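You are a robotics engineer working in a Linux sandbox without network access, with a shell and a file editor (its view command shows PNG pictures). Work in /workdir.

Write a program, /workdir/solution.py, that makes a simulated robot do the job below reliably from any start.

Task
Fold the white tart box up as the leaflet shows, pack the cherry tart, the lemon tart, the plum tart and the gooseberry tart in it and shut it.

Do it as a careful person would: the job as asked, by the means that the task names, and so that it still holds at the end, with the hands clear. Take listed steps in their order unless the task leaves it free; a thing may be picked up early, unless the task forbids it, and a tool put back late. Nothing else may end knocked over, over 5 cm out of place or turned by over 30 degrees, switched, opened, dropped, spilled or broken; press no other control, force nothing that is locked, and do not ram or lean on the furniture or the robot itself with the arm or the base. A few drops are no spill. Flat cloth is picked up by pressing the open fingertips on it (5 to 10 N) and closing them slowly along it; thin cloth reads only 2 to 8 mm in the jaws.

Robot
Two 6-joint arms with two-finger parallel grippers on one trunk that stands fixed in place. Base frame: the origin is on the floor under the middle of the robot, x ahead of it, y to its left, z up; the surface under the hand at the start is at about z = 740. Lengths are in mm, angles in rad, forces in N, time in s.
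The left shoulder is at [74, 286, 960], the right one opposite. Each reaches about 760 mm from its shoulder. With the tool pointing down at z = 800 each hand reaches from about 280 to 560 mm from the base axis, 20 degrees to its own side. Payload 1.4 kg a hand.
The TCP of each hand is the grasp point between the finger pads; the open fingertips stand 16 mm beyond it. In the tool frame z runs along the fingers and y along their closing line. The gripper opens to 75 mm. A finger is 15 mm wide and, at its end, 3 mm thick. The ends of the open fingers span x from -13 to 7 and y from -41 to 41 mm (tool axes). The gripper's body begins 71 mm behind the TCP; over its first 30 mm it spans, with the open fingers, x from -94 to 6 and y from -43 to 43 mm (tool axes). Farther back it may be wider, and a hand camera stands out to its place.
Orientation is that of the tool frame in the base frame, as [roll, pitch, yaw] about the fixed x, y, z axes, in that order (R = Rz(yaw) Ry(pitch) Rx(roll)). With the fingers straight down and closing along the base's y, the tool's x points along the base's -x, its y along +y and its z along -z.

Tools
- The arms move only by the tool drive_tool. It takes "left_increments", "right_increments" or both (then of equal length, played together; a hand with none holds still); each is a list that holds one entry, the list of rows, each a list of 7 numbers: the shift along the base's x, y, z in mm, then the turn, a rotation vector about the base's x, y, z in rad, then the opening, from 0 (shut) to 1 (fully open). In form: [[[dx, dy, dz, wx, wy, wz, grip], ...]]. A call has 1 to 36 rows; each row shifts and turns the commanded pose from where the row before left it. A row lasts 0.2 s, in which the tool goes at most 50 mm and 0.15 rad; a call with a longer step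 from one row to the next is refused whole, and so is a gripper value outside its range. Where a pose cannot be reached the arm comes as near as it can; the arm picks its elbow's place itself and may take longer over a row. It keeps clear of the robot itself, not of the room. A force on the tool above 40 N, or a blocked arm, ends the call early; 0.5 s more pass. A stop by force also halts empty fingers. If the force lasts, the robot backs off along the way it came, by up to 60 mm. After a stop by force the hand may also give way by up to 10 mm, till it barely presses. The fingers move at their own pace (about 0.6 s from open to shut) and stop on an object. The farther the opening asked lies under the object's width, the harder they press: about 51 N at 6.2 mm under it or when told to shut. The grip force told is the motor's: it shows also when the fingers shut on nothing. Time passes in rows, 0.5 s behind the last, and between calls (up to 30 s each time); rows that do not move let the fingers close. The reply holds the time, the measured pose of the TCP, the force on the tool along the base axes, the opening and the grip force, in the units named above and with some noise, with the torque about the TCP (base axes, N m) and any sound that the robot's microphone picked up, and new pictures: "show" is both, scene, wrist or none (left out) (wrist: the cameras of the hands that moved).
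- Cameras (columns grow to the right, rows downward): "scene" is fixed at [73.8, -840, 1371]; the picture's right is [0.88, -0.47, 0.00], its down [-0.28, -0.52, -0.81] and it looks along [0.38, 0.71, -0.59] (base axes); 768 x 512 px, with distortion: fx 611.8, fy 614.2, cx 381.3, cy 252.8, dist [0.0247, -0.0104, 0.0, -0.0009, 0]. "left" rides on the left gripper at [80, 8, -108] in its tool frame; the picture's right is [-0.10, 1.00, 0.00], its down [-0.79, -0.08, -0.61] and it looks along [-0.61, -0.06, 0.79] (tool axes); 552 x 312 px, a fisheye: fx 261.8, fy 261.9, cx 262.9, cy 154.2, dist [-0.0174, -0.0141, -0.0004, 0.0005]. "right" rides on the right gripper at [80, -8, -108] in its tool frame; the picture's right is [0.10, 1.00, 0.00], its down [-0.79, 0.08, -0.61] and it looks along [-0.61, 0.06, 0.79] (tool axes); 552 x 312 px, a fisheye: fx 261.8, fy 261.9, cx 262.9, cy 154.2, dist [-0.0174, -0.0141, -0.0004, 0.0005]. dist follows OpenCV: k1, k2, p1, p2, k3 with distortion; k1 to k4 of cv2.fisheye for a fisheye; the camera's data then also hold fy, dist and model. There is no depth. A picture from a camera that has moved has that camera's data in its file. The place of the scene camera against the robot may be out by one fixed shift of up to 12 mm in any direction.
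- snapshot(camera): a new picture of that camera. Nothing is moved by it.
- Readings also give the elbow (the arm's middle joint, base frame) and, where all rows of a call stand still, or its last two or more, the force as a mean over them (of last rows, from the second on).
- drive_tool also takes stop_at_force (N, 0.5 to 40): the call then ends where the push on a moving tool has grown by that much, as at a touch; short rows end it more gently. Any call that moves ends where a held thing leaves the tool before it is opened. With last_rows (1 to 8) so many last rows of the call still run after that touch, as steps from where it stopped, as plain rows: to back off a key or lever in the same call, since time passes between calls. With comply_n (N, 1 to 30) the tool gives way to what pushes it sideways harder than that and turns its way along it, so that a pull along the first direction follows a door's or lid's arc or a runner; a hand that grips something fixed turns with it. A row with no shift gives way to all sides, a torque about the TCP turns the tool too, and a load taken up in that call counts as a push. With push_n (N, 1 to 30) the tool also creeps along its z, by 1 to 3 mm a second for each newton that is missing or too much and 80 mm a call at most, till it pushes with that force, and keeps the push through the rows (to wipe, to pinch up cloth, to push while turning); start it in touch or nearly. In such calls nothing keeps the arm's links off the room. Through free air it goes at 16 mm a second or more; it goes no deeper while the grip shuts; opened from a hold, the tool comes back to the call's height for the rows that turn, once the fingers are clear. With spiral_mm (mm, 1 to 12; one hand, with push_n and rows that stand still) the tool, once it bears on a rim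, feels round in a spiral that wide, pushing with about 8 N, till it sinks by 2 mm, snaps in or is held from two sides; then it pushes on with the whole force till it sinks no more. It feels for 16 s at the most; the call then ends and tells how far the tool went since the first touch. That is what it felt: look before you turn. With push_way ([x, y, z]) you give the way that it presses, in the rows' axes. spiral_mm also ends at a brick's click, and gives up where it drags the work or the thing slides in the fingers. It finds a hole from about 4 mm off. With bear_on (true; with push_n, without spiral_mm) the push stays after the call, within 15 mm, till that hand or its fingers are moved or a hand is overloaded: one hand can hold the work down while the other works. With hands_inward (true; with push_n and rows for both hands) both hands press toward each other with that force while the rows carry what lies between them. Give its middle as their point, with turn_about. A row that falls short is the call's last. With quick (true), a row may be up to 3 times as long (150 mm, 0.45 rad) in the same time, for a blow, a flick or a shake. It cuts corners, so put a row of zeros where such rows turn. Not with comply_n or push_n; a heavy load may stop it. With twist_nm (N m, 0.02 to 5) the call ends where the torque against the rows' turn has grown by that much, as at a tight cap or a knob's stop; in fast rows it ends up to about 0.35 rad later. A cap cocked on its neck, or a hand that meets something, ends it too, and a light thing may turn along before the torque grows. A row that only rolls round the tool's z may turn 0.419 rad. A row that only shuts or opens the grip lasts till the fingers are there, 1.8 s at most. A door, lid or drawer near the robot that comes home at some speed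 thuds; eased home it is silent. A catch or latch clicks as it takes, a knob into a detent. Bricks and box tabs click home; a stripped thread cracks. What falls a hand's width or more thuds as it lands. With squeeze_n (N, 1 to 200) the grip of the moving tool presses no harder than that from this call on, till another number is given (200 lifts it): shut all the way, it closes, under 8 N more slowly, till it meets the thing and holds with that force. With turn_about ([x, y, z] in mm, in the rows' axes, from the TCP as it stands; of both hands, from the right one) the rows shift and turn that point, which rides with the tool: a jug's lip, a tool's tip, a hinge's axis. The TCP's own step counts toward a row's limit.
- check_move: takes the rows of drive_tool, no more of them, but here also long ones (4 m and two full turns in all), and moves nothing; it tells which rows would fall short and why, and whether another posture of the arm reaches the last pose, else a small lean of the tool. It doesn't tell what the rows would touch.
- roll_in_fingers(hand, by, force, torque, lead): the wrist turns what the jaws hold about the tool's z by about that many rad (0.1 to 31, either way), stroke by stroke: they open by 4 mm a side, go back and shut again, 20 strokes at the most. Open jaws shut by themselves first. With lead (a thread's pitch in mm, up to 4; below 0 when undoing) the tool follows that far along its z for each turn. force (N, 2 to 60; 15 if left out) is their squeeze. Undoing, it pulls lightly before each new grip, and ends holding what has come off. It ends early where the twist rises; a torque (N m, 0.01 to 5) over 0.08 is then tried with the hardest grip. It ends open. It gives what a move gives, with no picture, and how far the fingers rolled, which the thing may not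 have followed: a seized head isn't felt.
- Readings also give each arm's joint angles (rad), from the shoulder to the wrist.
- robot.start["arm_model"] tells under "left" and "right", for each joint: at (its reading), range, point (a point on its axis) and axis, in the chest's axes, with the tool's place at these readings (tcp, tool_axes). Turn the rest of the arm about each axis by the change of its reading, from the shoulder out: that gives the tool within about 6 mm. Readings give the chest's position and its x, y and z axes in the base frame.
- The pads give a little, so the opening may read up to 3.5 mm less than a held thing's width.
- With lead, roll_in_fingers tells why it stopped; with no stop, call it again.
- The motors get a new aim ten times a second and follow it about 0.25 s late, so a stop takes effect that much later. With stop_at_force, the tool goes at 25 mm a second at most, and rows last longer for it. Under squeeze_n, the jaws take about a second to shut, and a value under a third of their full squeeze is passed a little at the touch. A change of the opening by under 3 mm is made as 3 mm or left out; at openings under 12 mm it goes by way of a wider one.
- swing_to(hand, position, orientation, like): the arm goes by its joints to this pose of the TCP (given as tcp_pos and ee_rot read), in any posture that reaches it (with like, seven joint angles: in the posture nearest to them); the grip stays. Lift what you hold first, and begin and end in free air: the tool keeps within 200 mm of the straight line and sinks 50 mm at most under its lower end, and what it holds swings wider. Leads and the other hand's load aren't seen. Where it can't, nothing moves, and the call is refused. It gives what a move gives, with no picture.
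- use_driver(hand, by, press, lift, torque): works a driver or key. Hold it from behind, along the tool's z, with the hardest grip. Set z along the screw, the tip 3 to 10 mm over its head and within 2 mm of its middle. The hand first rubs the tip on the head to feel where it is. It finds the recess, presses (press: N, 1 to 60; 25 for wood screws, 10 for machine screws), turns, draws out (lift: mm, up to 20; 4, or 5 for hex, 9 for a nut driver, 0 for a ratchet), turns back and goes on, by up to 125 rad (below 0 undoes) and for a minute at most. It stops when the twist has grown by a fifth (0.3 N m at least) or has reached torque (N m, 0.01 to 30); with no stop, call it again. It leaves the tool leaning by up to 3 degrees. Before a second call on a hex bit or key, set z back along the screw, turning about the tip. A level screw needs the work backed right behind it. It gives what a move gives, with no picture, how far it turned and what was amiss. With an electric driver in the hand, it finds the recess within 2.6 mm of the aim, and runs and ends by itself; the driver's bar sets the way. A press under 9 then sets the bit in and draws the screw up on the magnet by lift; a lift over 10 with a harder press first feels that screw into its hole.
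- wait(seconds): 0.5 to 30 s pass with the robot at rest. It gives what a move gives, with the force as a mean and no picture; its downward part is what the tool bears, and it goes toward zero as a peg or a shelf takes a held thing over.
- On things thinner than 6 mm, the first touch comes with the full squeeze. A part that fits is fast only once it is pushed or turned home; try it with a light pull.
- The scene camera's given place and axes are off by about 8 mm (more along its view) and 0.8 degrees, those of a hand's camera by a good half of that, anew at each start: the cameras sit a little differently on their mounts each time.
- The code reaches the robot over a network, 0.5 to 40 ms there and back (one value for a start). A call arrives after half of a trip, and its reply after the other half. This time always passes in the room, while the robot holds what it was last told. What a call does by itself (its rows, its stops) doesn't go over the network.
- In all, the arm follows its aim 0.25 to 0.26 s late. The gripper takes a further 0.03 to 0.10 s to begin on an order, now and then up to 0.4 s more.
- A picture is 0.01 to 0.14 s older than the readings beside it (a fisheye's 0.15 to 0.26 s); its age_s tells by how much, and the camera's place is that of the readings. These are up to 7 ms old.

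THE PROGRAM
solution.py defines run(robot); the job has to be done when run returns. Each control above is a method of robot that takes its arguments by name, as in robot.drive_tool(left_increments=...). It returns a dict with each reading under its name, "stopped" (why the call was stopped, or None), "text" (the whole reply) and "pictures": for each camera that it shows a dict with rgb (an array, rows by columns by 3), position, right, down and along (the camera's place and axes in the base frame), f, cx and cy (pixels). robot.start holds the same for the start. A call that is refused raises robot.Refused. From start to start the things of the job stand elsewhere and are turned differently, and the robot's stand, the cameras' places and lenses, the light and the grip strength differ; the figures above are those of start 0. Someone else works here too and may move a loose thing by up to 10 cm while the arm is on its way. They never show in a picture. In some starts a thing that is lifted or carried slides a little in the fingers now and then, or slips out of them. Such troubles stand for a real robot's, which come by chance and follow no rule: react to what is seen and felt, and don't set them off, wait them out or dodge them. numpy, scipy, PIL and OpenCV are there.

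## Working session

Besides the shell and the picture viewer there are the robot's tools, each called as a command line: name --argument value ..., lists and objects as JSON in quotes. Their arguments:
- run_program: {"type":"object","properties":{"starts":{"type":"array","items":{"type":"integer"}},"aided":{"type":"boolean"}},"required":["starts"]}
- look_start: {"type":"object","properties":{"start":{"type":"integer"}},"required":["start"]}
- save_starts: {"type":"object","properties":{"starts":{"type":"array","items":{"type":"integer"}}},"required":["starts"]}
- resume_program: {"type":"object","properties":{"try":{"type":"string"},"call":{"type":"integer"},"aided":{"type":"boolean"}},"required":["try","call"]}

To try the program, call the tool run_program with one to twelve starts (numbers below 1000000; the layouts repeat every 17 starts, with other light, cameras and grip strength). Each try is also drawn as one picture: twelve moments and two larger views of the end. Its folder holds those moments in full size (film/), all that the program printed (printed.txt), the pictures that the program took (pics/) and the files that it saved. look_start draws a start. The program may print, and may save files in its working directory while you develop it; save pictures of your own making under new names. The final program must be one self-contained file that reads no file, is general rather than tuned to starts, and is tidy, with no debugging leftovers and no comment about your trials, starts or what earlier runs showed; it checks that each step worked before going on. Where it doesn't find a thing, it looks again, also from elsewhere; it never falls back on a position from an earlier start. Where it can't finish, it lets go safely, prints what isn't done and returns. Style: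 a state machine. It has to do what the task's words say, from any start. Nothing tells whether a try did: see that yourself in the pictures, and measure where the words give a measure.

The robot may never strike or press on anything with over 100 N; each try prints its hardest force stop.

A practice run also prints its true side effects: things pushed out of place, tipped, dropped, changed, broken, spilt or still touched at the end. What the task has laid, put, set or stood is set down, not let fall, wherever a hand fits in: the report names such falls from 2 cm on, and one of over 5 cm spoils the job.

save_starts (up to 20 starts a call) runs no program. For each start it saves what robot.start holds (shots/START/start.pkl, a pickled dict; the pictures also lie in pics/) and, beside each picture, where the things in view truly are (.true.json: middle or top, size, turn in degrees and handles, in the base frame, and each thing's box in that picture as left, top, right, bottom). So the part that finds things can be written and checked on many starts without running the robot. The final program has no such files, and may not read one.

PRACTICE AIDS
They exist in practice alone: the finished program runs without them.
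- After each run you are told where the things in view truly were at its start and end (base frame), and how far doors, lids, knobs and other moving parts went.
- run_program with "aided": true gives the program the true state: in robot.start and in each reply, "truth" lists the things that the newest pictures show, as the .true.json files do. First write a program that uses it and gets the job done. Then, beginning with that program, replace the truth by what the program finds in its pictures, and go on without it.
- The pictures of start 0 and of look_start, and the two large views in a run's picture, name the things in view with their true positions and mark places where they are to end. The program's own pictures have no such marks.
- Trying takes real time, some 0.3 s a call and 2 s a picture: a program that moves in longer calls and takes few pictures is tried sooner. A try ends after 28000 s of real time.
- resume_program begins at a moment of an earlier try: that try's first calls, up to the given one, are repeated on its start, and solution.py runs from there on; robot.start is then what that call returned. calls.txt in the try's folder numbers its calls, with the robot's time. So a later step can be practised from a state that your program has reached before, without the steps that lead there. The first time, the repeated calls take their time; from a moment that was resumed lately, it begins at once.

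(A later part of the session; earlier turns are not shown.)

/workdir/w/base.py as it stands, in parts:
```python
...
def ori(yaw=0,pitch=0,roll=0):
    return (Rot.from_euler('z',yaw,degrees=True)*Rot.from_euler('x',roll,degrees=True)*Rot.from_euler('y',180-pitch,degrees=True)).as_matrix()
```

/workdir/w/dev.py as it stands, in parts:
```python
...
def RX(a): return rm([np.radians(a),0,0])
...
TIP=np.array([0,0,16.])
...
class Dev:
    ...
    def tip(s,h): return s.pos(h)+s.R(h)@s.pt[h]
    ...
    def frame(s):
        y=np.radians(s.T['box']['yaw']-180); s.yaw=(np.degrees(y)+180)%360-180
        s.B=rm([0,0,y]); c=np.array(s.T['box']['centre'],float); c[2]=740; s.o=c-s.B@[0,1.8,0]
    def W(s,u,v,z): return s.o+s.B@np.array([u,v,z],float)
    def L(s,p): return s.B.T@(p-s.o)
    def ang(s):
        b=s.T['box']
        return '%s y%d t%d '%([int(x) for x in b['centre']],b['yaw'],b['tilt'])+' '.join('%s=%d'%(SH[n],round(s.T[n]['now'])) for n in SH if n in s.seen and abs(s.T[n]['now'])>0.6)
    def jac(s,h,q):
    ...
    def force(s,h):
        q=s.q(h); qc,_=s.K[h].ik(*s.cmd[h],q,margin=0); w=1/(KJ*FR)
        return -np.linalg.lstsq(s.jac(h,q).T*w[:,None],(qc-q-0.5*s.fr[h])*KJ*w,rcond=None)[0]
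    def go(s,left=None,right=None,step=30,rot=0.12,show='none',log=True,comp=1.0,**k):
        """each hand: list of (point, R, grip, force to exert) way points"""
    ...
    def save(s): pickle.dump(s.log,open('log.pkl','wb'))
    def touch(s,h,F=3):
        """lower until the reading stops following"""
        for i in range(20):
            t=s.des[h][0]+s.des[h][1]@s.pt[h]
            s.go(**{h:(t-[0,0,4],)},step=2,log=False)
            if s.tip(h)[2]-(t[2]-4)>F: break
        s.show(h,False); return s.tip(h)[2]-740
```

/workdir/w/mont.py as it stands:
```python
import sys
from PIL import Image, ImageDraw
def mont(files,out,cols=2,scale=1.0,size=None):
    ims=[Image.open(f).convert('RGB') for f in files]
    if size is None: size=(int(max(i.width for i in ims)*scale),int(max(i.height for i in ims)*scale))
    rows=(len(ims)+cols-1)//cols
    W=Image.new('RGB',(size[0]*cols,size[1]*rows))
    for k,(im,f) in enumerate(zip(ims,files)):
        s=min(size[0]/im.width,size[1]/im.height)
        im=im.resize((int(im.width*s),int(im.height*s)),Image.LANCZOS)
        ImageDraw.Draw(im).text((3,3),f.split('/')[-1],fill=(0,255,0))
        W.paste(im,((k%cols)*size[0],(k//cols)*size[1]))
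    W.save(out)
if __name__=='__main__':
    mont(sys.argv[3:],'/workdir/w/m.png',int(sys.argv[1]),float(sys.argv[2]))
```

View /workdir/start0/pics/000_scene.png

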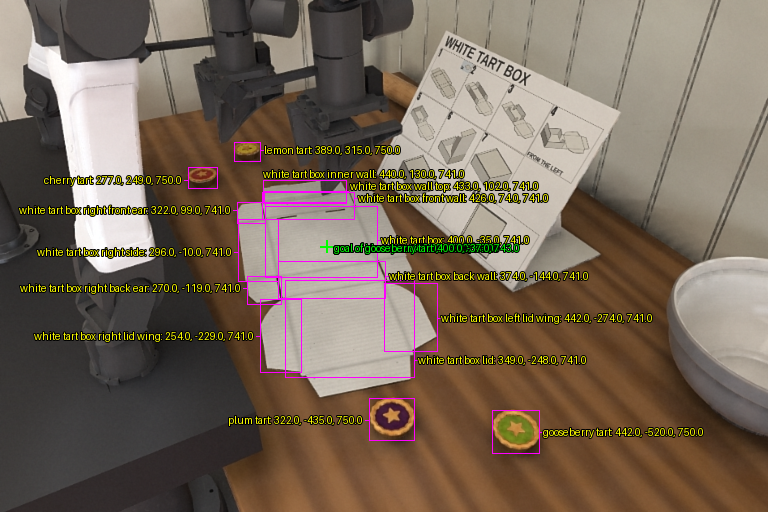

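View /workdir/w/leaf.png

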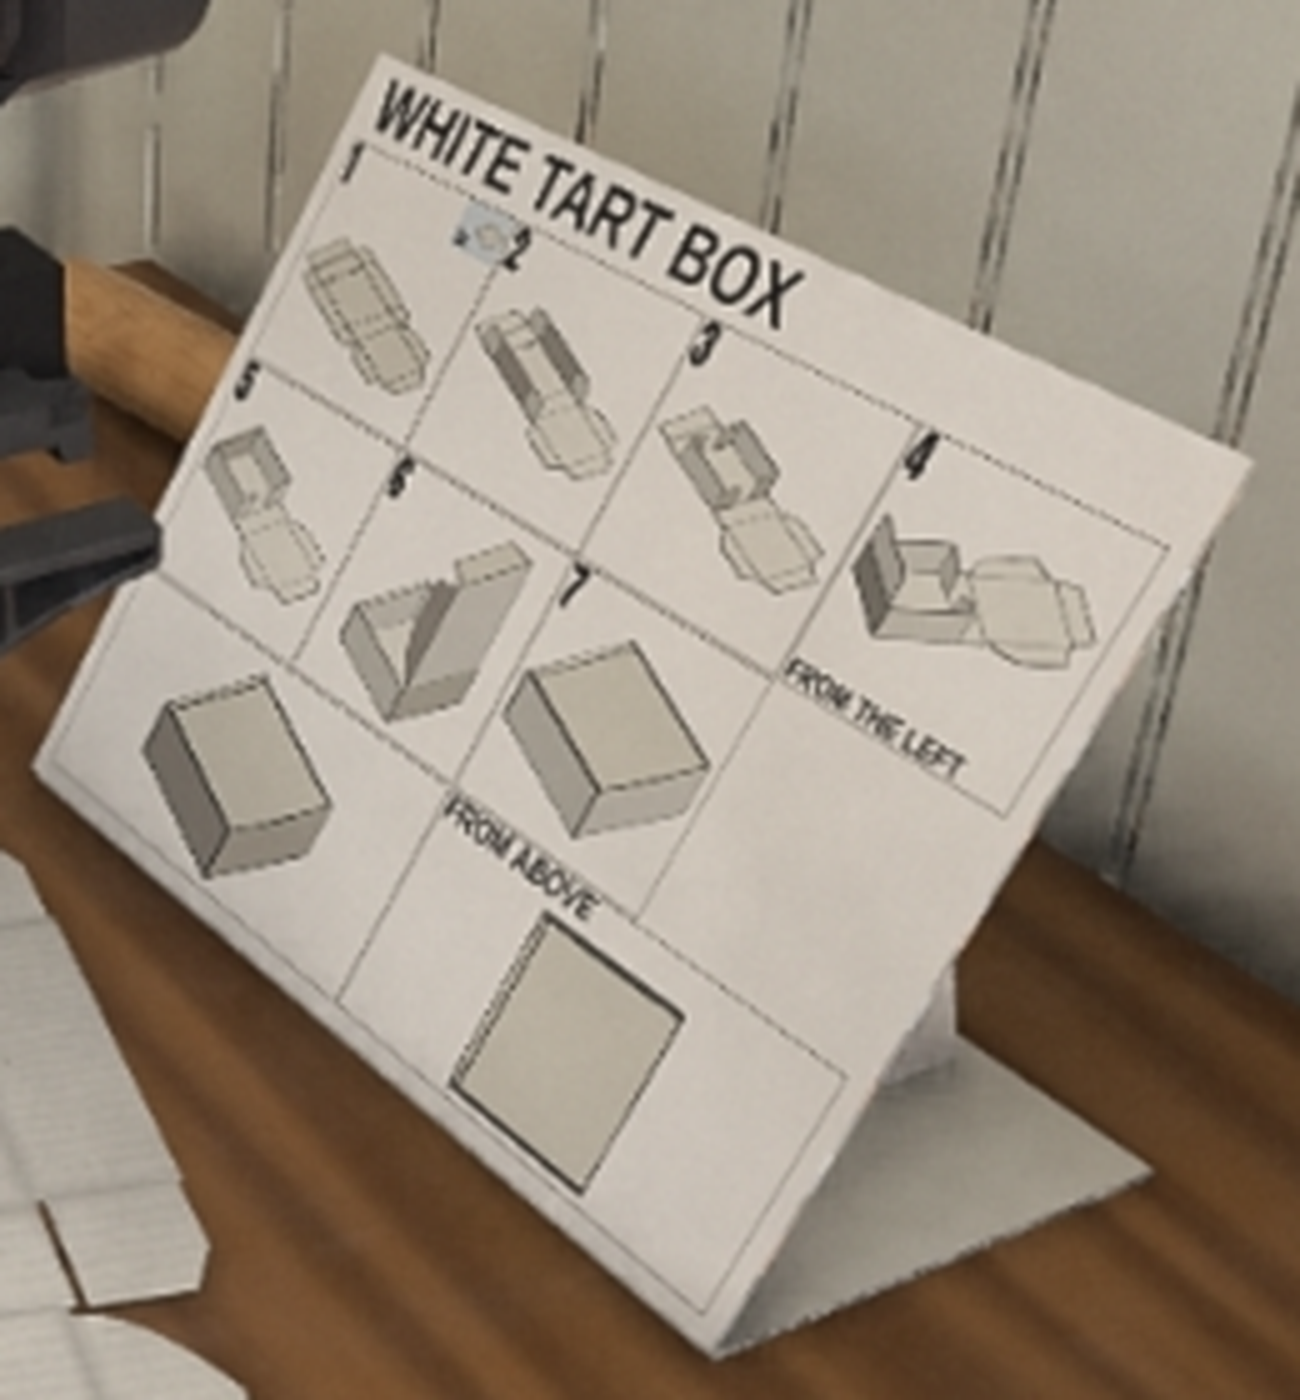

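View /workdir/w/blank.png

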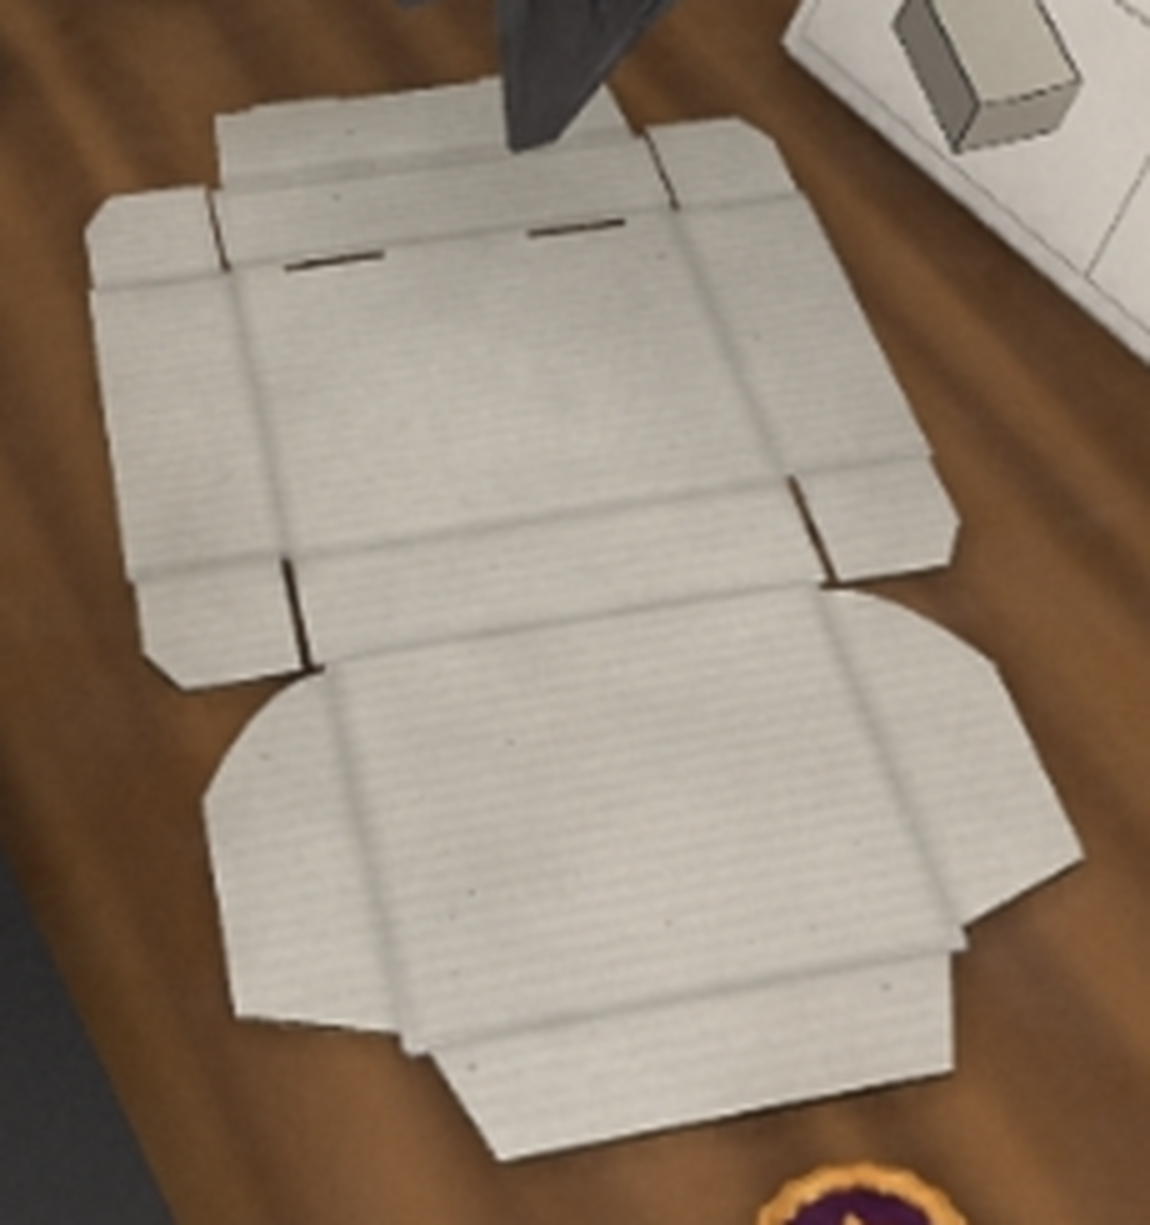

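```bash
cd /workdir; cat shots/0/pics/000_scene.true.json | python3 -c "
import json,sys
for t in json.load(sys.stdin): print(t)
" | cut -c1-420; cat solution.py
```

```text
time_s
things
import sys; sys.path.insert(0,'/workdir/w')
from dev import *
import time
def run(robot):
    d=Dev(robot); d.frame(); rng=np.random.default_rng(1); out=[]
    t0=time.time()
    for g in (1,0):
        d.go(left=(np.array([400,330,900.]),ori(-20,15),g),right=(np.array([400,-330,900.]),ori(20,15),g))
        def sample(h,near=None,body=False):
            sg=1 if h=='left' else -1
            while True:
                t=np.array([rng.uniform(250,540),rng.uniform(-150,200)*sg,rng.uniform(745,860)])
                if near is not None: t=near+rng.normal(size=3)*[40,40,25]
                if body: t=np.array([rng.uniform(120,240),rng.uniform(-100,400)*sg,rng.uniform(745,900)])
                nat=np.degrees(np.arctan2(t[1]-300*sg,t[0]-60))
                a=rng.uniform(0,2*np.pi); tl=rng.uniform(0,55)
                R=RZ(nat)@rm(np.radians(tl)*np.array([np.sin(a)*0.7,-abs(np.cos(a)),0]))@ori(rng.uniform(-100,100),rng.uniform(-8,8))
                p=t-R@TIP
                q,e=d.K[h].ik(p,R,d.q(h),margin=0.08)
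                if e<0.5: return p,R
        def row(h,P): return [float(x) for x in np.r_[P[0]-d.cmd[h][0],rv(P[1]@d.cmd[h][1].T),g]]
        Z=[0,0,0,0,0,0,g]
        for i in range(1500):
            a,b=H if i%2 else H[::-1]
            if i%4==3 or i%8==0:
                P=sample(a,body=True)
                c=robot.check_move(**{a+'_increments':[[row(a,P)]]})
                out.append(dict(g=g,a=a,start={h:d.cmd[h] for h in H},Pa=P,Pb=None,text=c['text']))
            else:
                P=sample(a); Q=sample(b,near=P[0])
                c=robot.check_move(**{a+'_increments':[[row(a,P),Z]],b+'_increments':[[Z,row(b,Q)]]})
                out.append(dict(g=g,a=a,start={h:d.cmd[h] for h in H},Pa=P,Pb=Q,text=c['text']))
            if i<5 and g: print(c['text'][:330])
            if i%100==0: pickle.dump(out,open('probe.pkl','wb'))
    pickle.dump(out,open('probe.pkl','wb')); print(time.time()-t0)
```

```bash
cd /workdir; python3 - <<'E'
import json
for s in range(17):
    T=json.load(open(f'shots/{s}/pics/000_scene.true.json'))['things']
    o={t['name']:t for t in T}
    b=o.get('white tart box')
    print(s,b and (b['centre'][:2],round(b['yaw']-180+180)%360-180),[(n[:4],[int(x) for x in o[n]['centre'][:2]]) for n in o if 'tart box' not in n and 'centre' in o[n]])
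T=json.load(open(f'shots/14/pics/000_scene.true.json'))['things']
for t in T[:4]: print(t)
E
cat > solution.py <<'E'
import sys; sys.path.insert(0,'/workdir/w')
from dev import *
def run(robot):
    d=Dev(robot); d.frame(); W=d.W; B=d.B
    RL=ori(d.yaw-0,15,-10)
    RL=B@RX(-15)@ori(0,10,0)
    d.pt['left']=np.array([0,-37.5,16.]); d.pt['right']=np.array([0,-37.5,16.])
    RR=B@RX(15)@ori(0,0,0)
    RL=B@RX(-20)@ori(-90,0,0); d.pt['left']=TIP.copy()
    d.go(left=[(W(0,-40,120),RL,1),(W(0,-40,15),RL,1)],right=[(W(0,-352,120),RR,1),(W(0,-352,15),RR,1)])
    d.touch('left'); d.go(left=(W(0,-40,3),RL,1,[0,0,-15]))
    z=d.touch('right'); print(z)
    d.go(right=(W(0,-352,z),RR,1,[0,0,-1]),show='both')
E
```

```text
0 ([400.0, -35.0], -14) [('cher', [277, 249]), ('lemo', [389, 315]), ('plum', [322, -435]), ('goos', [442, -520])]
1 ([403.0, -16.0], 36) [('cher', [388, 229]), ('lemo', [663, 286]), ('plum', [396, -387]), ('goos', [533, -503])]
2 ([396.0, 153.0], 6) [('cher', [506, 485]), ('lemo', [518, 394]), ('plum', [449, -249]), ('goos', [342, -296])]
3 ([397.0, -11.0], -30) [('cher', [326, 274]), ('lemo', [484, 353]), ('plum', [375, -460]), ('goos', [444, -302])]
4 ([512.0, 156.0], -10) [('cher', [384, 476]), ('lemo', [701, 379]), ('plum', [406, -256]), ('goos', [349, -337])]
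5 ([480.0, -38.0], 6) [('cher', [453, 383]), ('lemo', [583, 246]), ('plum', [340, -350]), ('goos', [588, -476])]
6 ([347.0, 43.0], -6) [('cher', [350, 306]), ('lemo', [482, 314]), ('plum', [283, -355]), ('goos', [433, -400])]
7 ([479.0, 126.0], 12) [('cher', [382, 394]), ('lemo', [607, 351]), ('plum', [403, -309]), ('goos', [490, -374])]
8 ([358.0, -24.0], -30) [('cher', [227, 286]), ('lemo', [513, 181]), ('plum', [320, -409]), ('goos', [402, -350])]
9 ([417.0, 9.0], 17) [('cher', [307, 273]), ('lemo', [459, 341]), ('plum', [340, -315]), ('goos', [498, -465])]
10 ([470.0, -90.0], 20) [('cher', [412, 238]), ('lemo', [570, 330]), ('plum', [409, -449]), ('goos', [722, -441])]
11 ([456.0, 37.0], 3) [('cher', [392, 442]), ('lemo', [623, 300]), ('plum', [535, -403]), ('goos', [393, -406])]
12 ([521.0, 157.0], 20) [('cher', [339, 308]), ('lemo', [546, 456]), ('plum', [461, -209]), ('goos', [603, -246])]
13 ([366.0, 30.0], 2) [('cher', [486, 382]), ('lemo', [306, 267]), ('plum', [325, -472]), ('goos', [413, -368])]
14 ([415.0, 49.0], -10) [('cher', [439, 442]), ('lemo', [543, 374]), ('plum', [332, -359]), ('goos', [640, -308])]
15 ([340.0, 121.0], -15) [('cher', [421, 389]), ('lemo', [333, 401]), ('plum', [515, -316]), ('goos', [324, -411])]
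16 ([396.0, 222.0], -15) [('cher', [537, 492]), ('lemo', [290, 438]), ('plum', [393, -265]), ('goos', [598, -164])]
{'name': 'white tart box', 'centre': [415.0, 49.0, 741.0], 'size': [163.0, 173.0, 3.0], 'yaw': 170.0, 'tilt': 0, 'foot_top_z': [740.0, 743.0], 'box': [287, 219, 390, 291]}
{'name': 'cherry tart', 'centre': [439.0, 442.0, 750.0], 'size': [53.0, 53.0, 20.0], 'yaw': 147.0, 'tilt': 0, 'foot_top_z': [740.0, 760.0]}
{'name': 'white tart box inside', 'top': [414.0, 47.0, 743.0], 'size': [136.0, 136.0], 'yaw': 170.0}
{'name': 'lemon tart', 'centre': [543.0, 374.0, 750.0], 'size': [53.0, 53.0, 20.0], 'yaw': -117.0, 'tilt': 0, 'foot_top_z': [740.0, 760.0], 'box': [330, 146, 354, 160]}
```

run_program --starts '[14]' --aided true

```text
start 14: the program ran to its end; ended at 15 s after 22 calls; force stops 0; side effects: gk carton is still touched; picture: runs/017_start14/film.png
truly, at the start (base frame, mm): white tart box middle [415.0, 49.0, 741.0], turned 170.0 degrees; cherry tart middle [439.0, 442.0, 750.0], turned 147.0 degrees; white tart box inside top [414.0, 47.0, 743.0], turned 170.0 degrees; lemon tart middle [543.0, 374.0, 750.0], turned -117.0 degrees; plum tart middle [332.0, -359.0, 750.0], turned -134.0 degrees; gooseberry tart middle [640.0, -308.0, 750.0], turned 64.0 degrees; white tart box right front ear middle [330.0, 179.0, 741.0], turned to -0.0 degrees (shut 90.0, open 0.0); white tart box wall top middle [440.0, 187.0, 741.0], turned to -0.0 degrees (shut 90.0, open 0.0); white tart box front wall middle [435.0, 159.0, 741.0], turned to -0.0 degrees (shut 90.0, open 0.0); white tart box inner wall middle [445.0, 215.0, 741.0], turned to -0.0 degrees (shut 90.0, open 0.0); white tart box right lid wing middle [279.0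, -153.0, 741.0], turned to 0.0 degrees (shut 90.0, open 0.0); white tart box right side middle [309.0, 68.0, 741.0], turned to -0.0 degrees (shut 90.0, open 0.0); white tart box right back ear middle [289.0, -42.0, 741.0], turned to 0.0 degrees (shut 90.0, open 0.0); white tart box lid middle [375.0, -167.0, 741.0], turned to 0.0 degrees (shut 90.0, open 0.0); white tart box back wall middle [394.0, -62.0, 741.0], turned to -0.0 degrees (shut 90.0, open 0.0); white tart box lid flap middle [356.0, -268.0, 741.0], turned to 0.0 degrees (shut 90.0, open 0.0)
truly, at the end (base frame, mm): white tart box middle [415.0, 49.0, 741.0], turned 170.0 degrees; cherry tart middle [439.0, 442.0, 750.0], turned 147.0 degrees; white tart box inside top [414.0, 47.0, 743.0], turned 170.0 degrees; lemon tart middle [543.0, 374.0, 750.0], turned -117.0 degrees; plum tart middle [332.0, -359.0, 750.0], turned -134.0 degrees; gooseberry tart middle [640.0, -308.0, 750.0], turned 64.0 degrees; white tart box lid flap middle [356.0, -268.0, 742.0], turned to -0.0 degrees (shut 90.0, open 0.0); white tart box back wall middle [394.0, -62.0, 741.0], turned to 0.0 degrees (shut 90.0, open 0.0); white tart box lid middle [375.0, -167.0, 742.0], turned to -0.0 degrees (shut 90.0, open 0.0); white tart box right side middle [309.0, 68.0, 741.0], turned to 0.0 degrees (shut 90.0, open 0.0); white tart box left side middle [520.0, 29.0, 741.0], turned to 0.0 degrees (shut 90.0, open 0.0); white tart box right back ear middle [289.0, -42.0, 741.0], turned to 0.0 degrees (shut 90.0, open 0.0); white tart box left back ear middle [500.0, -81.0, 741.0], turned to 0.0 degrees (shut 90.0, open 0.0); white tart box left lid wing middle [470.0, -188.0, 741.0], turned to 0.0 degrees (shut 90.0, open 0.0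); white tart box right lid wing middle [279.0, -153.0, 742.0], turned to 0.0 degrees (shut 90.0, open 0.0); white tart box front wall middle [435.0, 159.0, 742.0], turned to -0.0 degrees (shut 90.0, open 0.0)
truly, parts that move: white tart box right front ear turns from 90 (shut) to 0 (open) degrees: -0 at the start, -0 to -0 on the way, -0 at the end; white tart box wall top turns from 90 (shut) to 0 (open) degrees: -0 at the start, -0 to -0 on the way, -0 at the end; white tart box front wall turns from 90 (shut) to 0 (open) degrees: -0 at the start, -0 to -0 on the way, -0 at the end; white tart box inner wall turns from 90 (shut) to 0 (open) degrees: -0 at the start, -0 to -0 on the way, -0 at the end; white tart box right lid wing turns from 90 (shut) to 0 (open) degrees: 0 at the start, 0 to 0 on the way, 0 at the end; white tart box right side turns from 90 (shut) to 0 (open) degrees: -0 at the start, -0 to -0 on the way, 0 at the end; white tart box right back ear turns from 90 (shut) to 0 (open) degrees: 0 at the start, 0 to 0 on the way, 0 at the end; white tart box lid turns from 90 (shut) to 0 (open) degrees: 0 at the start, 0 to 0 on the way, -0 at the end
#2 l [ -2.9 -40.1  13.2] e [-2.9 -0.1 -1.8] F [0.1 0.1 0.8] 
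#2 r [  -3.4 -353.7   14.4] e [-3.4 -1.7 -0.6] F [-0.  -0.4  1.3] 
#8 l [ -3.2 -40.    6.2] e [-3.2 -0.   3.2] F [-0.5  0.6  2.7] 
#10 l [ -4.1 -37.4   3.4] e [-4.1  2.6  0.4] F [-0.1  0.8 16.5] 
#20 r [  -3.2 -354.1   -0.2] e [-3.2 -2.1  4.8] F [-0.1 -0.8  5.2] 
-0.18815380659475522
#22 r [  -1.8 -353.4    0.7] e [-1.8 -1.4  0.9] F [-0.4 -0.2 -0.3] [415, 49, 741] y170 t0
```

```bash
cd /workdir; ls runs/017_start14/pics; python3 w/mont.py 2 1 runs/017_start14/pics/*22*scene.png runs/017_start14/pics/*22*right.png
```

```text
000_left.json
000_left.png
000_right.json
000_right.png
000_scene.json
000_scene.png
024_right.json
024_right.png
024_scene.json
024_scene.pngTraceback (most recent call last):
  File "/workdir/w/mont.py", line 15, in <module>
    mont(sys.argv[3:],'/workdir/w/m.png',int(sys.argv[1]),float(sys.argv[2]))
    ~~~~^^^^^^^^^^^^^^^^^^^^^^^^^^^^^^^^^^^^^^^^^^^^^^^^^^^^^^^^^^^^^^^^^^^^^
  File "/workdir/w/mont.py", line 4, in mont
    ims=[Image.open(f).convert('RGB') for f in files]
         ~~~~~~~~~~^^^
    fp = builtins.open(filename, "rb")
FileNotFoundError: [Errno 2] No such file or directory: 'runs/017_start14/pics/*22*scene.png'
```

```bash
cd /workdir; python3 w/mont.py 2 1 runs/017_start14/pics/024_scene.png runs/017_start14/pics/024_right.png; cat runs/017_start14/calls.txt | tail -4
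```

```text
19 13.5 s check_move
20 14.4 s drive_tool
21 14.5 s check_move
22 15.2 s drive_tool
```

View /workdir/w/m.png

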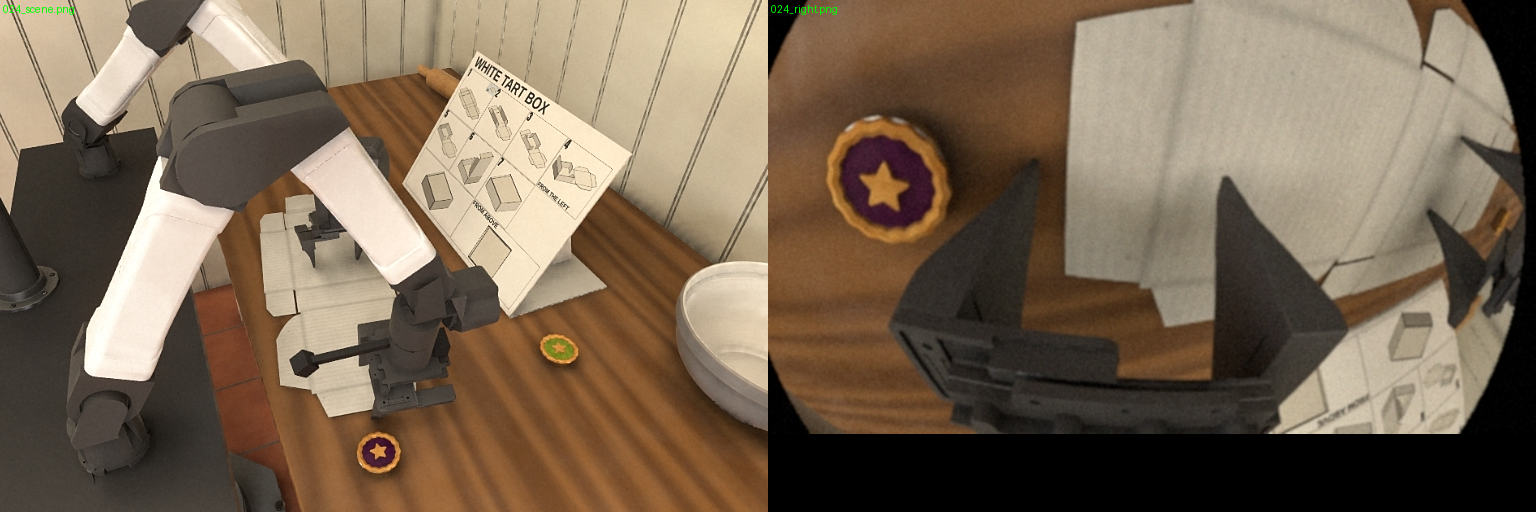

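```bash
cd /workdir; sed -i "s/'%s=%d'%(SH\[n\],round(s.T\[n\]\['now'\]))/'%s=%.1f'%(SH[n],s.T[n]['now'])/; s/abs(s.T\[n\]\['now'\])>0.6/abs(s.T[n]['now'])>0.3/" w/dev.py
cat > solution.py <<'E'
import sys; sys.path.insert(0,'/workdir/w')
from dev import *
def run(robot):
    d=Dev(robot,('017_start14',22)); W=d.W; B=d.B
    RR=B@RX(15)@ori(0,0,0)
    d.go(right=(W(0,-338,0.5),RR,1,[0,0,0]),step=4)
    d.go(right=(W(0,-338,0.5),RR,1,B@[0,2.5,0]),show='both')
    for z in (6,6,6,12,20,30,45):
        d.go(right=(W(0,-338+z*z/400,z),RR,1,B@[0,2.5,0.5]),show='both',step=5)
E
```

```text
(no output)
```

resume_program --try "017_start14" --call 22 --aided true

```text
start 14: the program ran to its end; ended at 25 s after 18 calls; force stops 0; side effects: gk carton is still touched; picture: runs/018_start14/film.png
truly, at the start (base frame, mm): white tart box middle [415.0, 49.0, 741.0], turned 170.0 degrees; cherry tart middle [439.0, 442.0, 750.0], turned 147.0 degrees; white tart box inside top [414.0, 47.0, 743.0], turned 170.0 degrees; lemon tart middle [543.0, 374.0, 750.0], turned -117.0 degrees; plum tart middle [332.0, -359.0, 750.0], turned -134.0 degrees; gooseberry tart middle [640.0, -308.0, 750.0], turned 64.0 degrees; white tart box right front ear middle [330.0, 179.0, 741.0], turned to -0.0 degrees (shut 90.0, open 0.0); white tart box wall top middle [440.0, 187.0, 741.0], turned to -0.0 degrees (shut 90.0, open 0.0); white tart box front wall middle [435.0, 159.0, 741.0], turned to -0.0 degrees (shut 90.0, open 0.0); white tart box inner wall middle [445.0, 215.0, 741.0], turned to -0.0 degrees (shut 90.0, open 0.0); white tart box right lid wing middle [279.0, -153.0, 741.0], turned to 0.0 degrees (shut 90.0, open 0.0); white tart box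 right side middle [309.0, 68.0, 741.0], turned to -0.0 degrees (shut 90.0, open 0.0); white tart box right back ear middle [289.0, -42.0, 741.0], turned to 0.0 degrees (shut 90.0, open 0.0); white tart box lid middle [375.0, -167.0, 741.0], turned to 0.0 degrees (shut 90.0, open 0.0); white tart box back wall middle [394.0, -62.0, 741.0], turned to -0.0 degrees (shut 90.0, open 0.0); white tart box lid flap middle [356.0, -268.0, 741.0], turned to 0.0 degrees (shut 90.0, open 0.0)
truly, at the end (base frame, mm): white tart box middle [415.0, 48.0, 741.0], turned 170.0 degrees; cherry tart middle [439.0, 442.0, 750.0], turned 147.0 degrees; white tart box inside top [414.0, 47.0, 743.0], turned 170.0 degrees; lemon tart middle [543.0, 374.0, 750.0], turned -117.0 degrees; plum tart middle [332.0, -359.0, 750.0], turned -134.0 degrees; gooseberry tart middle [640.0, -308.0, 750.0], turned 64.0 degrees; white tart box lid flap middle [357.0, -268.0, 742.0], turned to -0.0 degrees (shut 90.0, open 0.0); white tart box back wall middle [394.0, -62.0, 741.0], turned to 0.0 degrees (shut 90.0, open 0.0); white tart box lid middle [375.0, -167.0, 742.0], turned to -0.0 degrees (shut 90.0, open 0.0); white tart box right side middle [309.0, 68.0, 742.0], turned to 0.0 degrees (shut 90.0, open 0.0); white tart box left side middle [520.0, 29.0, 741.0], turned to 0.0 degrees (shut 90.0, open 0.0); white tart box right back ear middle [289.0, -42.0, 741.0], turned to 0.0 degrees (shut 90.0, open 0.0); white tart box left lid wing middle [470.0, -188.0, 742.0], turned to 0.0 degrees (shut 90.0, open 0.0); white tart box left back ear middle [500.0, -81.0, 741.0], turned to 0.0 degrees (shut 90.0, open 0.0); white tart box front wall middle [435.0, 159.0, 742.0], turned to -0.0 degrees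 (shut 90.0, open 0.0); white tart box right lid wing middle [279.0, -153.0, 742.0], turned to -0.0 degrees (shut 90.0, open 0.0)
truly, parts that move: white tart box right front ear turns from 90 (shut) to 0 (open) degrees: -0 at the start, -0 to -0 on the way, -0 at the end; white tart box wall top turns from 90 (shut) to 0 (open) degrees: -0 at the start, -0 to -0 on the way, -0 at the end; white tart box front wall turns from 90 (shut) to 0 (open) degrees: -0 at the start, -0 to -0 on the way, -0 at the end; white tart box inner wall turns from 90 (shut) to 0 (open) degrees: -0 at the start, -0 to -0 on the way, -0 at the end; white tart box right lid wing turns from 90 (shut) to 0 (open) degrees: 0 at the start, 0 to 0 on the way, -0 at the end; white tart box right side turns from 90 (shut) to 0 (open) degrees: -0 at the start, -0 to -0 on the way, 0 at the end; white tart box right back ear turns from 90 (shut) to 0 (open) degrees: 0 at the start, 0 to 0 on the way, 0 at the end; white tart box lid turns from 90 (shut) to 0 (open) degrees: 0 at the start, 0 to 0 on the way, -0 at the end
#24 r [   4.9 -340.3    1.9] e [ 4.9 -2.3  1.4] F [ 0.2 -0.7  0.9] 
#26 r [   5.7 -339.4    2.1] e [ 5.7 -1.4  1.6] F [ 0.3 -3.   1.5] [415, 49, 741] y170 t0 
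#28 r [   3.8 -330.2    7.2] e [3.8 7.7 1.2] F [-0.2 -0.9 -2.1] [415, 49, 741] y170 t0 
#30 r [   3.8 -329.7    7.1] e [3.8 8.2 1.1] F [-0.2 -0.8 -2.2] [415, 49, 741] y170 t0 
#32 r [   3.8 -329.7    7.1] e [3.8 8.2 1.1] F [-0.2 -0.8 -2.2] [415, 49, 741] y170 t0 
#34 r [   4.4 -328.7   13.2] e [4.4 9.  1.2] F [-0.1 -0.6 -2.1] [415, 49, 741] y170 t0 
#36 r [   4.5 -328.    21.4] e [4.5 9.  1.4] F [-0.1 -0.7 -1.8] [415, 49, 741] y170 t0 
#38 r [   4.  -326.5   31.5] e [4.  9.2 1.5] F [-0.1 -0.6 -1.9] [415, 49, 741] y170 t0 
#40 r [   3.7 -324.3   46.9] e [3.7 8.6 1.9] F [-0.  -0.7 -1.2] [415, 48, 741] y170 t0
```

```bash
cd /workdir; ls runs/018_start14/pics | head -20; python3 - <<'E'
from PIL import Image
import glob
fs=sorted(glob.glob('runs/018_start14/pics/*right.png'))[:3]
print(fs)
ims=[Image.open(f).crop((130,10,290,130)).resize((640,480),Image.BICUBIC) for f in fs]
o=Image.new('RGB',(640*len(ims),480))
for i,m in enumerate(ims): o.paste(m,(640*i,0))
o.save('w/m.png')
E
```

```text
025_right.json
025_right.png
025_scene.json
025_scene.png
029_right.json
029_right.png
029_scene.json
029_scene.png
031_right.json
031_right.png
031_scene.json
031_scene.png
033_right.json
033_right.png
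033_scene.json
033_scene.png
035_right.json
035_right.png
035_scene.json
035_scene.png
['runs/018_start14/pics/025_right.png', 'runs/018_start14/pics/029_right.png', 'runs/018_start14/pics/031_right.png']
```

View /workdir/w/m.png

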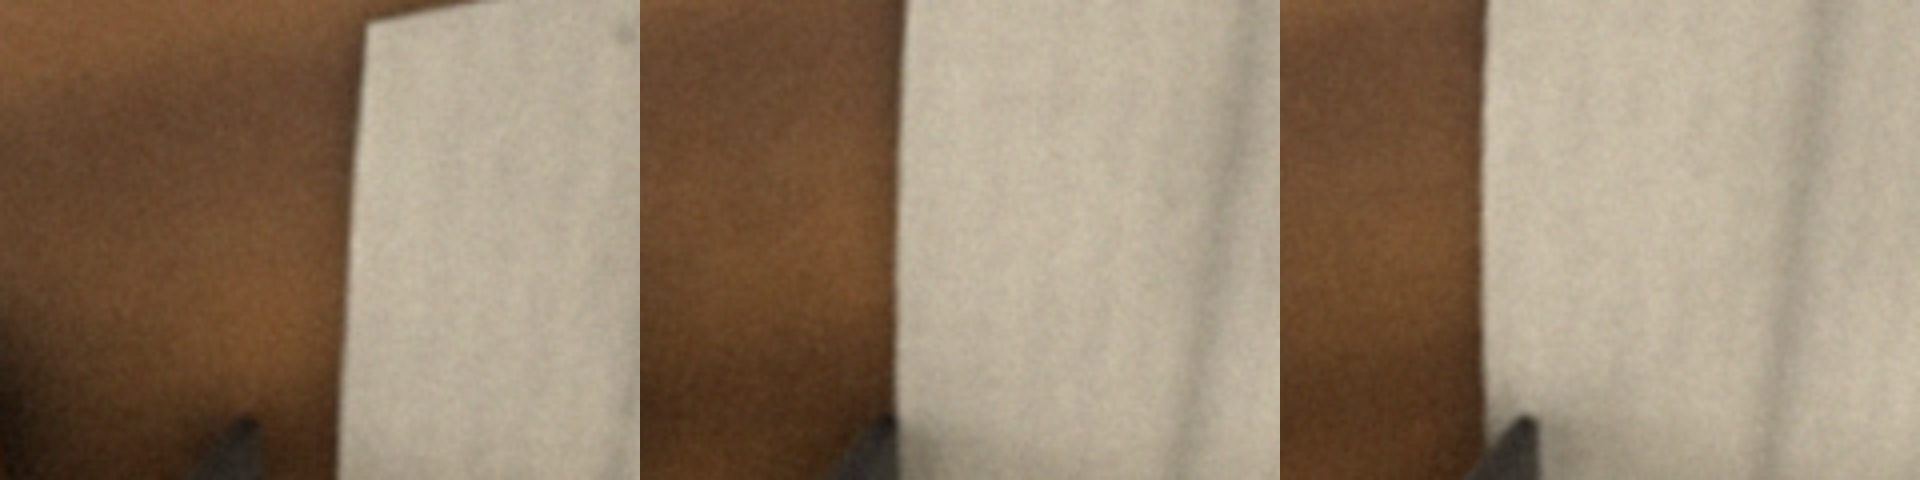

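```bash
cd /workdir; cat > solution.py <<'E'
import sys; sys.path.insert(0,'/workdir/w')
from dev import *
def run(robot):
    d=Dev(robot,('017_start14',22)); W=d.W; B=d.B
    def h(): return sum(l*np.radians(d.T[n]['now']) for l,n in ((257,'back wall'),(206,'lid'),(43,'lid flap')))
    for roll in (8,20,35):
      RR=B@RX(roll)@ori(0,0,0)
      d.go(right=[(W(0,-350,12),RR,1)],log=False)
      d.go(right=[(W(0,-350,6),RR,1)],log=False)
      z=d.touch('right')
      for N in (1.5,3,6):
        d.go(right=[(W(0,-350,12),RR,1),(W(0,-348,z),RR,1,[0,0,-2]),(W(0,-338,z),RR,1,[0,0,-2]),(W(0,-338,z),RR,1,B@[0,N,-2.5])],step=4,log=False)
        a=d.L(d.tip('right')); F=B.T@d.force('right')
        d.go(right=(W(0,-338,z+12),RR,1,B@[0,N,0]),show='scene',step=20,log=False)
        print(roll,N,a,F,'->',d.L(d.tip('right')),B.T@d.force('right'),'h=%.1f'%h(),d.ang())
        d.go(right=[(W(0,-352,z+14),RR,1)],log=False)
E
```

```text
(no output)
```

resume_program --try "017_start14" --call 22 --aided true

```text
start 14: the program ran to its end; ended at 71 s after 82 calls; force stops 0; side effects: gk carton is still touched; picture: runs/019_start14/film.png
truly, at the start (base frame, mm): white tart box middle [415.0, 49.0, 741.0], turned 170.0 degrees; cherry tart middle [439.0, 442.0, 750.0], turned 147.0 degrees; white tart box inside top [414.0, 47.0, 743.0], turned 170.0 degrees; lemon tart middle [543.0, 374.0, 750.0], turned -117.0 degrees; plum tart middle [332.0, -359.0, 750.0], turned -134.0 degrees; gooseberry tart middle [640.0, -308.0, 750.0], turned 64.0 degrees; white tart box right front ear middle [330.0, 179.0, 741.0], turned to -0.0 degrees (shut 90.0, open 0.0); white tart box wall top middle [440.0, 187.0, 741.0], turned to -0.0 degrees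 (shut 90.0, open 0.0); white tart box front wall middle [435.0, 159.0, 741.0], turned to -0.0 degrees (shut 90.0, open 0.0); white tart box inner wall middle [445.0, 215.0, 741.0], turned to -0.0 degrees (shut 90.0, open 0.0); white tart box right lid wing middle [279.0, -153.0, 741.0], turned to 0.0 degrees (shut 90.0, open 0.0); white tart box right side middle [309.0, 68.0, 741.0], turned to -0.0 degrees (shut 90.0, open 0.0); white tart box right back ear middle [289.0, -42.0, 741.0], turned to 0.0 degrees (shut 90.0, open 0.0); white tart box lid middle [375.0, -167.0, 741.0], turned to 0.0 degrees (shut 90.0, open 0.0); white tart box back wall middle [394.0, -62.0, 741.0], turned to -0.0 degrees (shut 90.0, open 0.0); white tart box lid flap middle [356.0, -268.0, 741.0], turned to 0.0 degrees (shut 90.0, open 0.0)
truly, at the end (base frame, mm): white tart box middle [415.0, 49.0, 741.0], turned 170.0 degrees; white tart box inside top [415.0, 47.0, 743.0], turned 170.0 degrees; lemon tart middle [543.0, 374.0, 750.0], turned -117.0 degrees; plum tart middle [332.0, -359.0, 750.0], turned -134.0 degrees; gooseberry tart middle [640.0, -308.0, 750.0], turned 64.0 degrees; white tart box lid flap middle [358.0, -268.0, 742.0], turned to 0.1 degrees (shut 90.0, open 0.0); white tart box back wall middle [395.0, -62.0, 741.0], turned to 0.0 degrees (shut 90.0, open 0.0); white tart box right side middle [310.0, 68.0, 742.0], turned to 0.0 degrees (shut 90.0, open 0.0); white tart box left side middle [521.0, 30.0, 742.0], turned to 0.0 degrees (shut 90.0, open 0.0); white tart box lid middle [376.0, -167.0, 741.0], turned to -0.0 degrees (shut 90.0, open 0.0); white tart box right back ear middle [290.0, -42.0, 742.0], turned to 0.0 degrees (shut 90.0, open 0.0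); white tart box left back ear middle [501.0, -80.0, 742.0], turned to 0.0 degrees (shut 90.0, open 0.0); white tart box front wall middle [435.0, 159.0, 742.0], turned to 0.0 degrees (shut 90.0, open 0.0); white tart box left lid wing middle [471.0, -187.0, 742.0], turned to 0.0 degrees (shut 90.0, open 0.0); white tart box right lid wing middle [281.0, -153.0, 742.0], turned to 0.0 degrees (shut 90.0, open 0.0); white tart box wall top middle [441.0, 188.0, 742.0], turned to -0.0 degrees (shut 90.0, open 0.0)
truly, parts that move: white tart box right front ear turns from 90 (shut) to 0 (open) degrees: -0 at the start, -0 to -0 on the way, -0 at the end; white tart box wall top turns from 90 (shut) to 0 (open) degrees: -0 at the start, -0 to -0 on the way, -0 at the end; white tart box front wall turns from 90 (shut) to 0 (open) degrees: -0 at the start, -0 to -0 on the way, 0 at the end; white tart box inner wall turns from 90 (shut) to 0 (open) degrees: -0 at the start, -0 to -0 on the way, -0 at the end; white tart box right lid wing turns from 90 (shut) to 0 (open) degrees: 0 at the start, 0 to 0 on the way, 0 at the end; white tart box right side turns from 90 (shut) to 0 (open) degrees: -0 at the start, -0 to -0 on the way, 0 at the end; white tart box right back ear turns from 90 (shut) to 0 (open) degrees: 0 at the start, 0 to 0 on the way, 0 at the end; white tart box lid turns from 90 (shut) to 0 (open) degrees: 0 at the start, 0 to 1.6 on the way, -0 at the end
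#32 r [  -3.2 -350.2   -0.7] e [-3.2 -0.2  5.3] F [-0.1  0.1  4.7] 
8 1.5 [  -1.6 -344.1   -0.5] [-0.3 -2.6  3.4] -> [  -1.2 -339.2   11.6] [-0.4 -1.8 -1.4] h=10.4 [415, 48, 741] y170 t0 BW=1.2 LID=1.4
8 3 [  -2.4 -344.9   -0.6] [-0.4 -4.2  3.5] -> [  -2.3 -338.7    9.7] [-0.6 -3.  -2.7] h=9.2 [415, 48, 741] y170 t0 BW=1.0 LID=1.3
8 6 [  -1.4 -339.5   -0.4] [-0.3 -6.3  3.4] -> [  -0.9 -337.7   10.7] [-0.5 -5.9 -2.3] h=10.4 [415, 48, 741] y170 t0 BW=1.0 LID=1.6
#60 r [  -4.7 -352.4    0.2] e [-4.7 -2.4  6.2] F [-0.3 -1.3  6.1] 
20 1.5 [  -1.5 -348.2    0.5] [ 0.3 -3.8  6.5] -> [  -1.8 -337.9   11.4] [-0.5 -1.4 -1.8] h=0.1 [415, 48, 741] y170 t0 
20 3 [  -1.5 -347.4    0.2] [ 0.2 -5.2  6.8] -> [  -0.8 -339.4   11.8] [-0.5 -3.1 -1.3] h=9.5 [415, 48, 741] y170 t0 BW=1.0 LID=1.4
20 6 [  -2.  -338.1    0.6] [-0.1 -6.3  4.4] -> [  -1.2 -338.    10.5] [-0.5 -5.8 -1.6] h=9.0 [415, 49, 741] y170 t0 BW=0.8 LID=1.5
#86 r [  -3.1 -351.9    1.6] e [-3.1 -1.9  3.6] F [-0.3 -1.6  2.9] 
35 1.5 [   2.  -340.6    2.3] [ 0.1 -2.6  3.4] -> [   1.7 -334.    13.7] [ 0.1 -0.6 -0.1] h=0.0 [415, 49, 741] y170 t0 
35 3 [   0.1 -340.1    2.2] [-0.2 -4.   3.2] -> [   1.  -330.7   14.8] [ 0.1 -1.3  0. ] h=0.0 [415, 49, 741] y170 t0 
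35 6 [   0.6 -339.4    2.3] [-0.3 -6.7  2.7] -> [   0.4 -338.9   11.9] [-0.3 -6.1 -1.1] h=8.5 [415, 49, 741] y170 t0 BW=0.7 LID=1.5
```

```bash
cd /workdir; cat > solution.py <<'E'
import sys; sys.path.insert(0,'/workdir/w')
from dev import *
def run(robot):
    d=Dev(robot,('017_start14',22)); W=d.W; B=d.B
    def end():
        p=np.array([0,-84.8,1.5]); a=0
        for l,n in ((51,'back wall'),(163,'lid'),(43,'lid flap')):
            a+=np.radians(d.T[n]['now']); p=p+l*np.array([0,-np.cos(a),np.sin(a)])
        return p,a
    RR=B@RX(8)@ori(0,0,0); N=4; z=-0.5
    d.go(right=[(W(0,-350,8),RR,1),(W(0,-348,z),RR,1,[0,0,-2]),(W(0,-338,z),RR,1,[0,0,-2]),(W(0,-338,z),RR,1,B@[0,N,-2.5])],step=4)
    t=np.array([0,-338,z]); a=0
    for i in range(12):
        s=0 if i in (1,2,3) else 12 if i==0 else 20
        n=np.array([0,np.sin(a),np.cos(a)]); e=np.array([0,np.cos(a),-np.sin(a)])
        t=t+s*n
        d.go(right=(W(*t),RR,1,B@(N*e+0.5*n)),show='scene',step=20,log=False)
        p,a=end(); m=d.L(d.tip('right'))
        print(d.n,'%.1f'%d.r['t'],m,B.T@d.force('right'),p,'slip %.1f'%((m-p)@n),d.ang())
        t=t+((m-t)@e)*e*0.7
        if a<0.01: break
E
```

```text
(no output)
```

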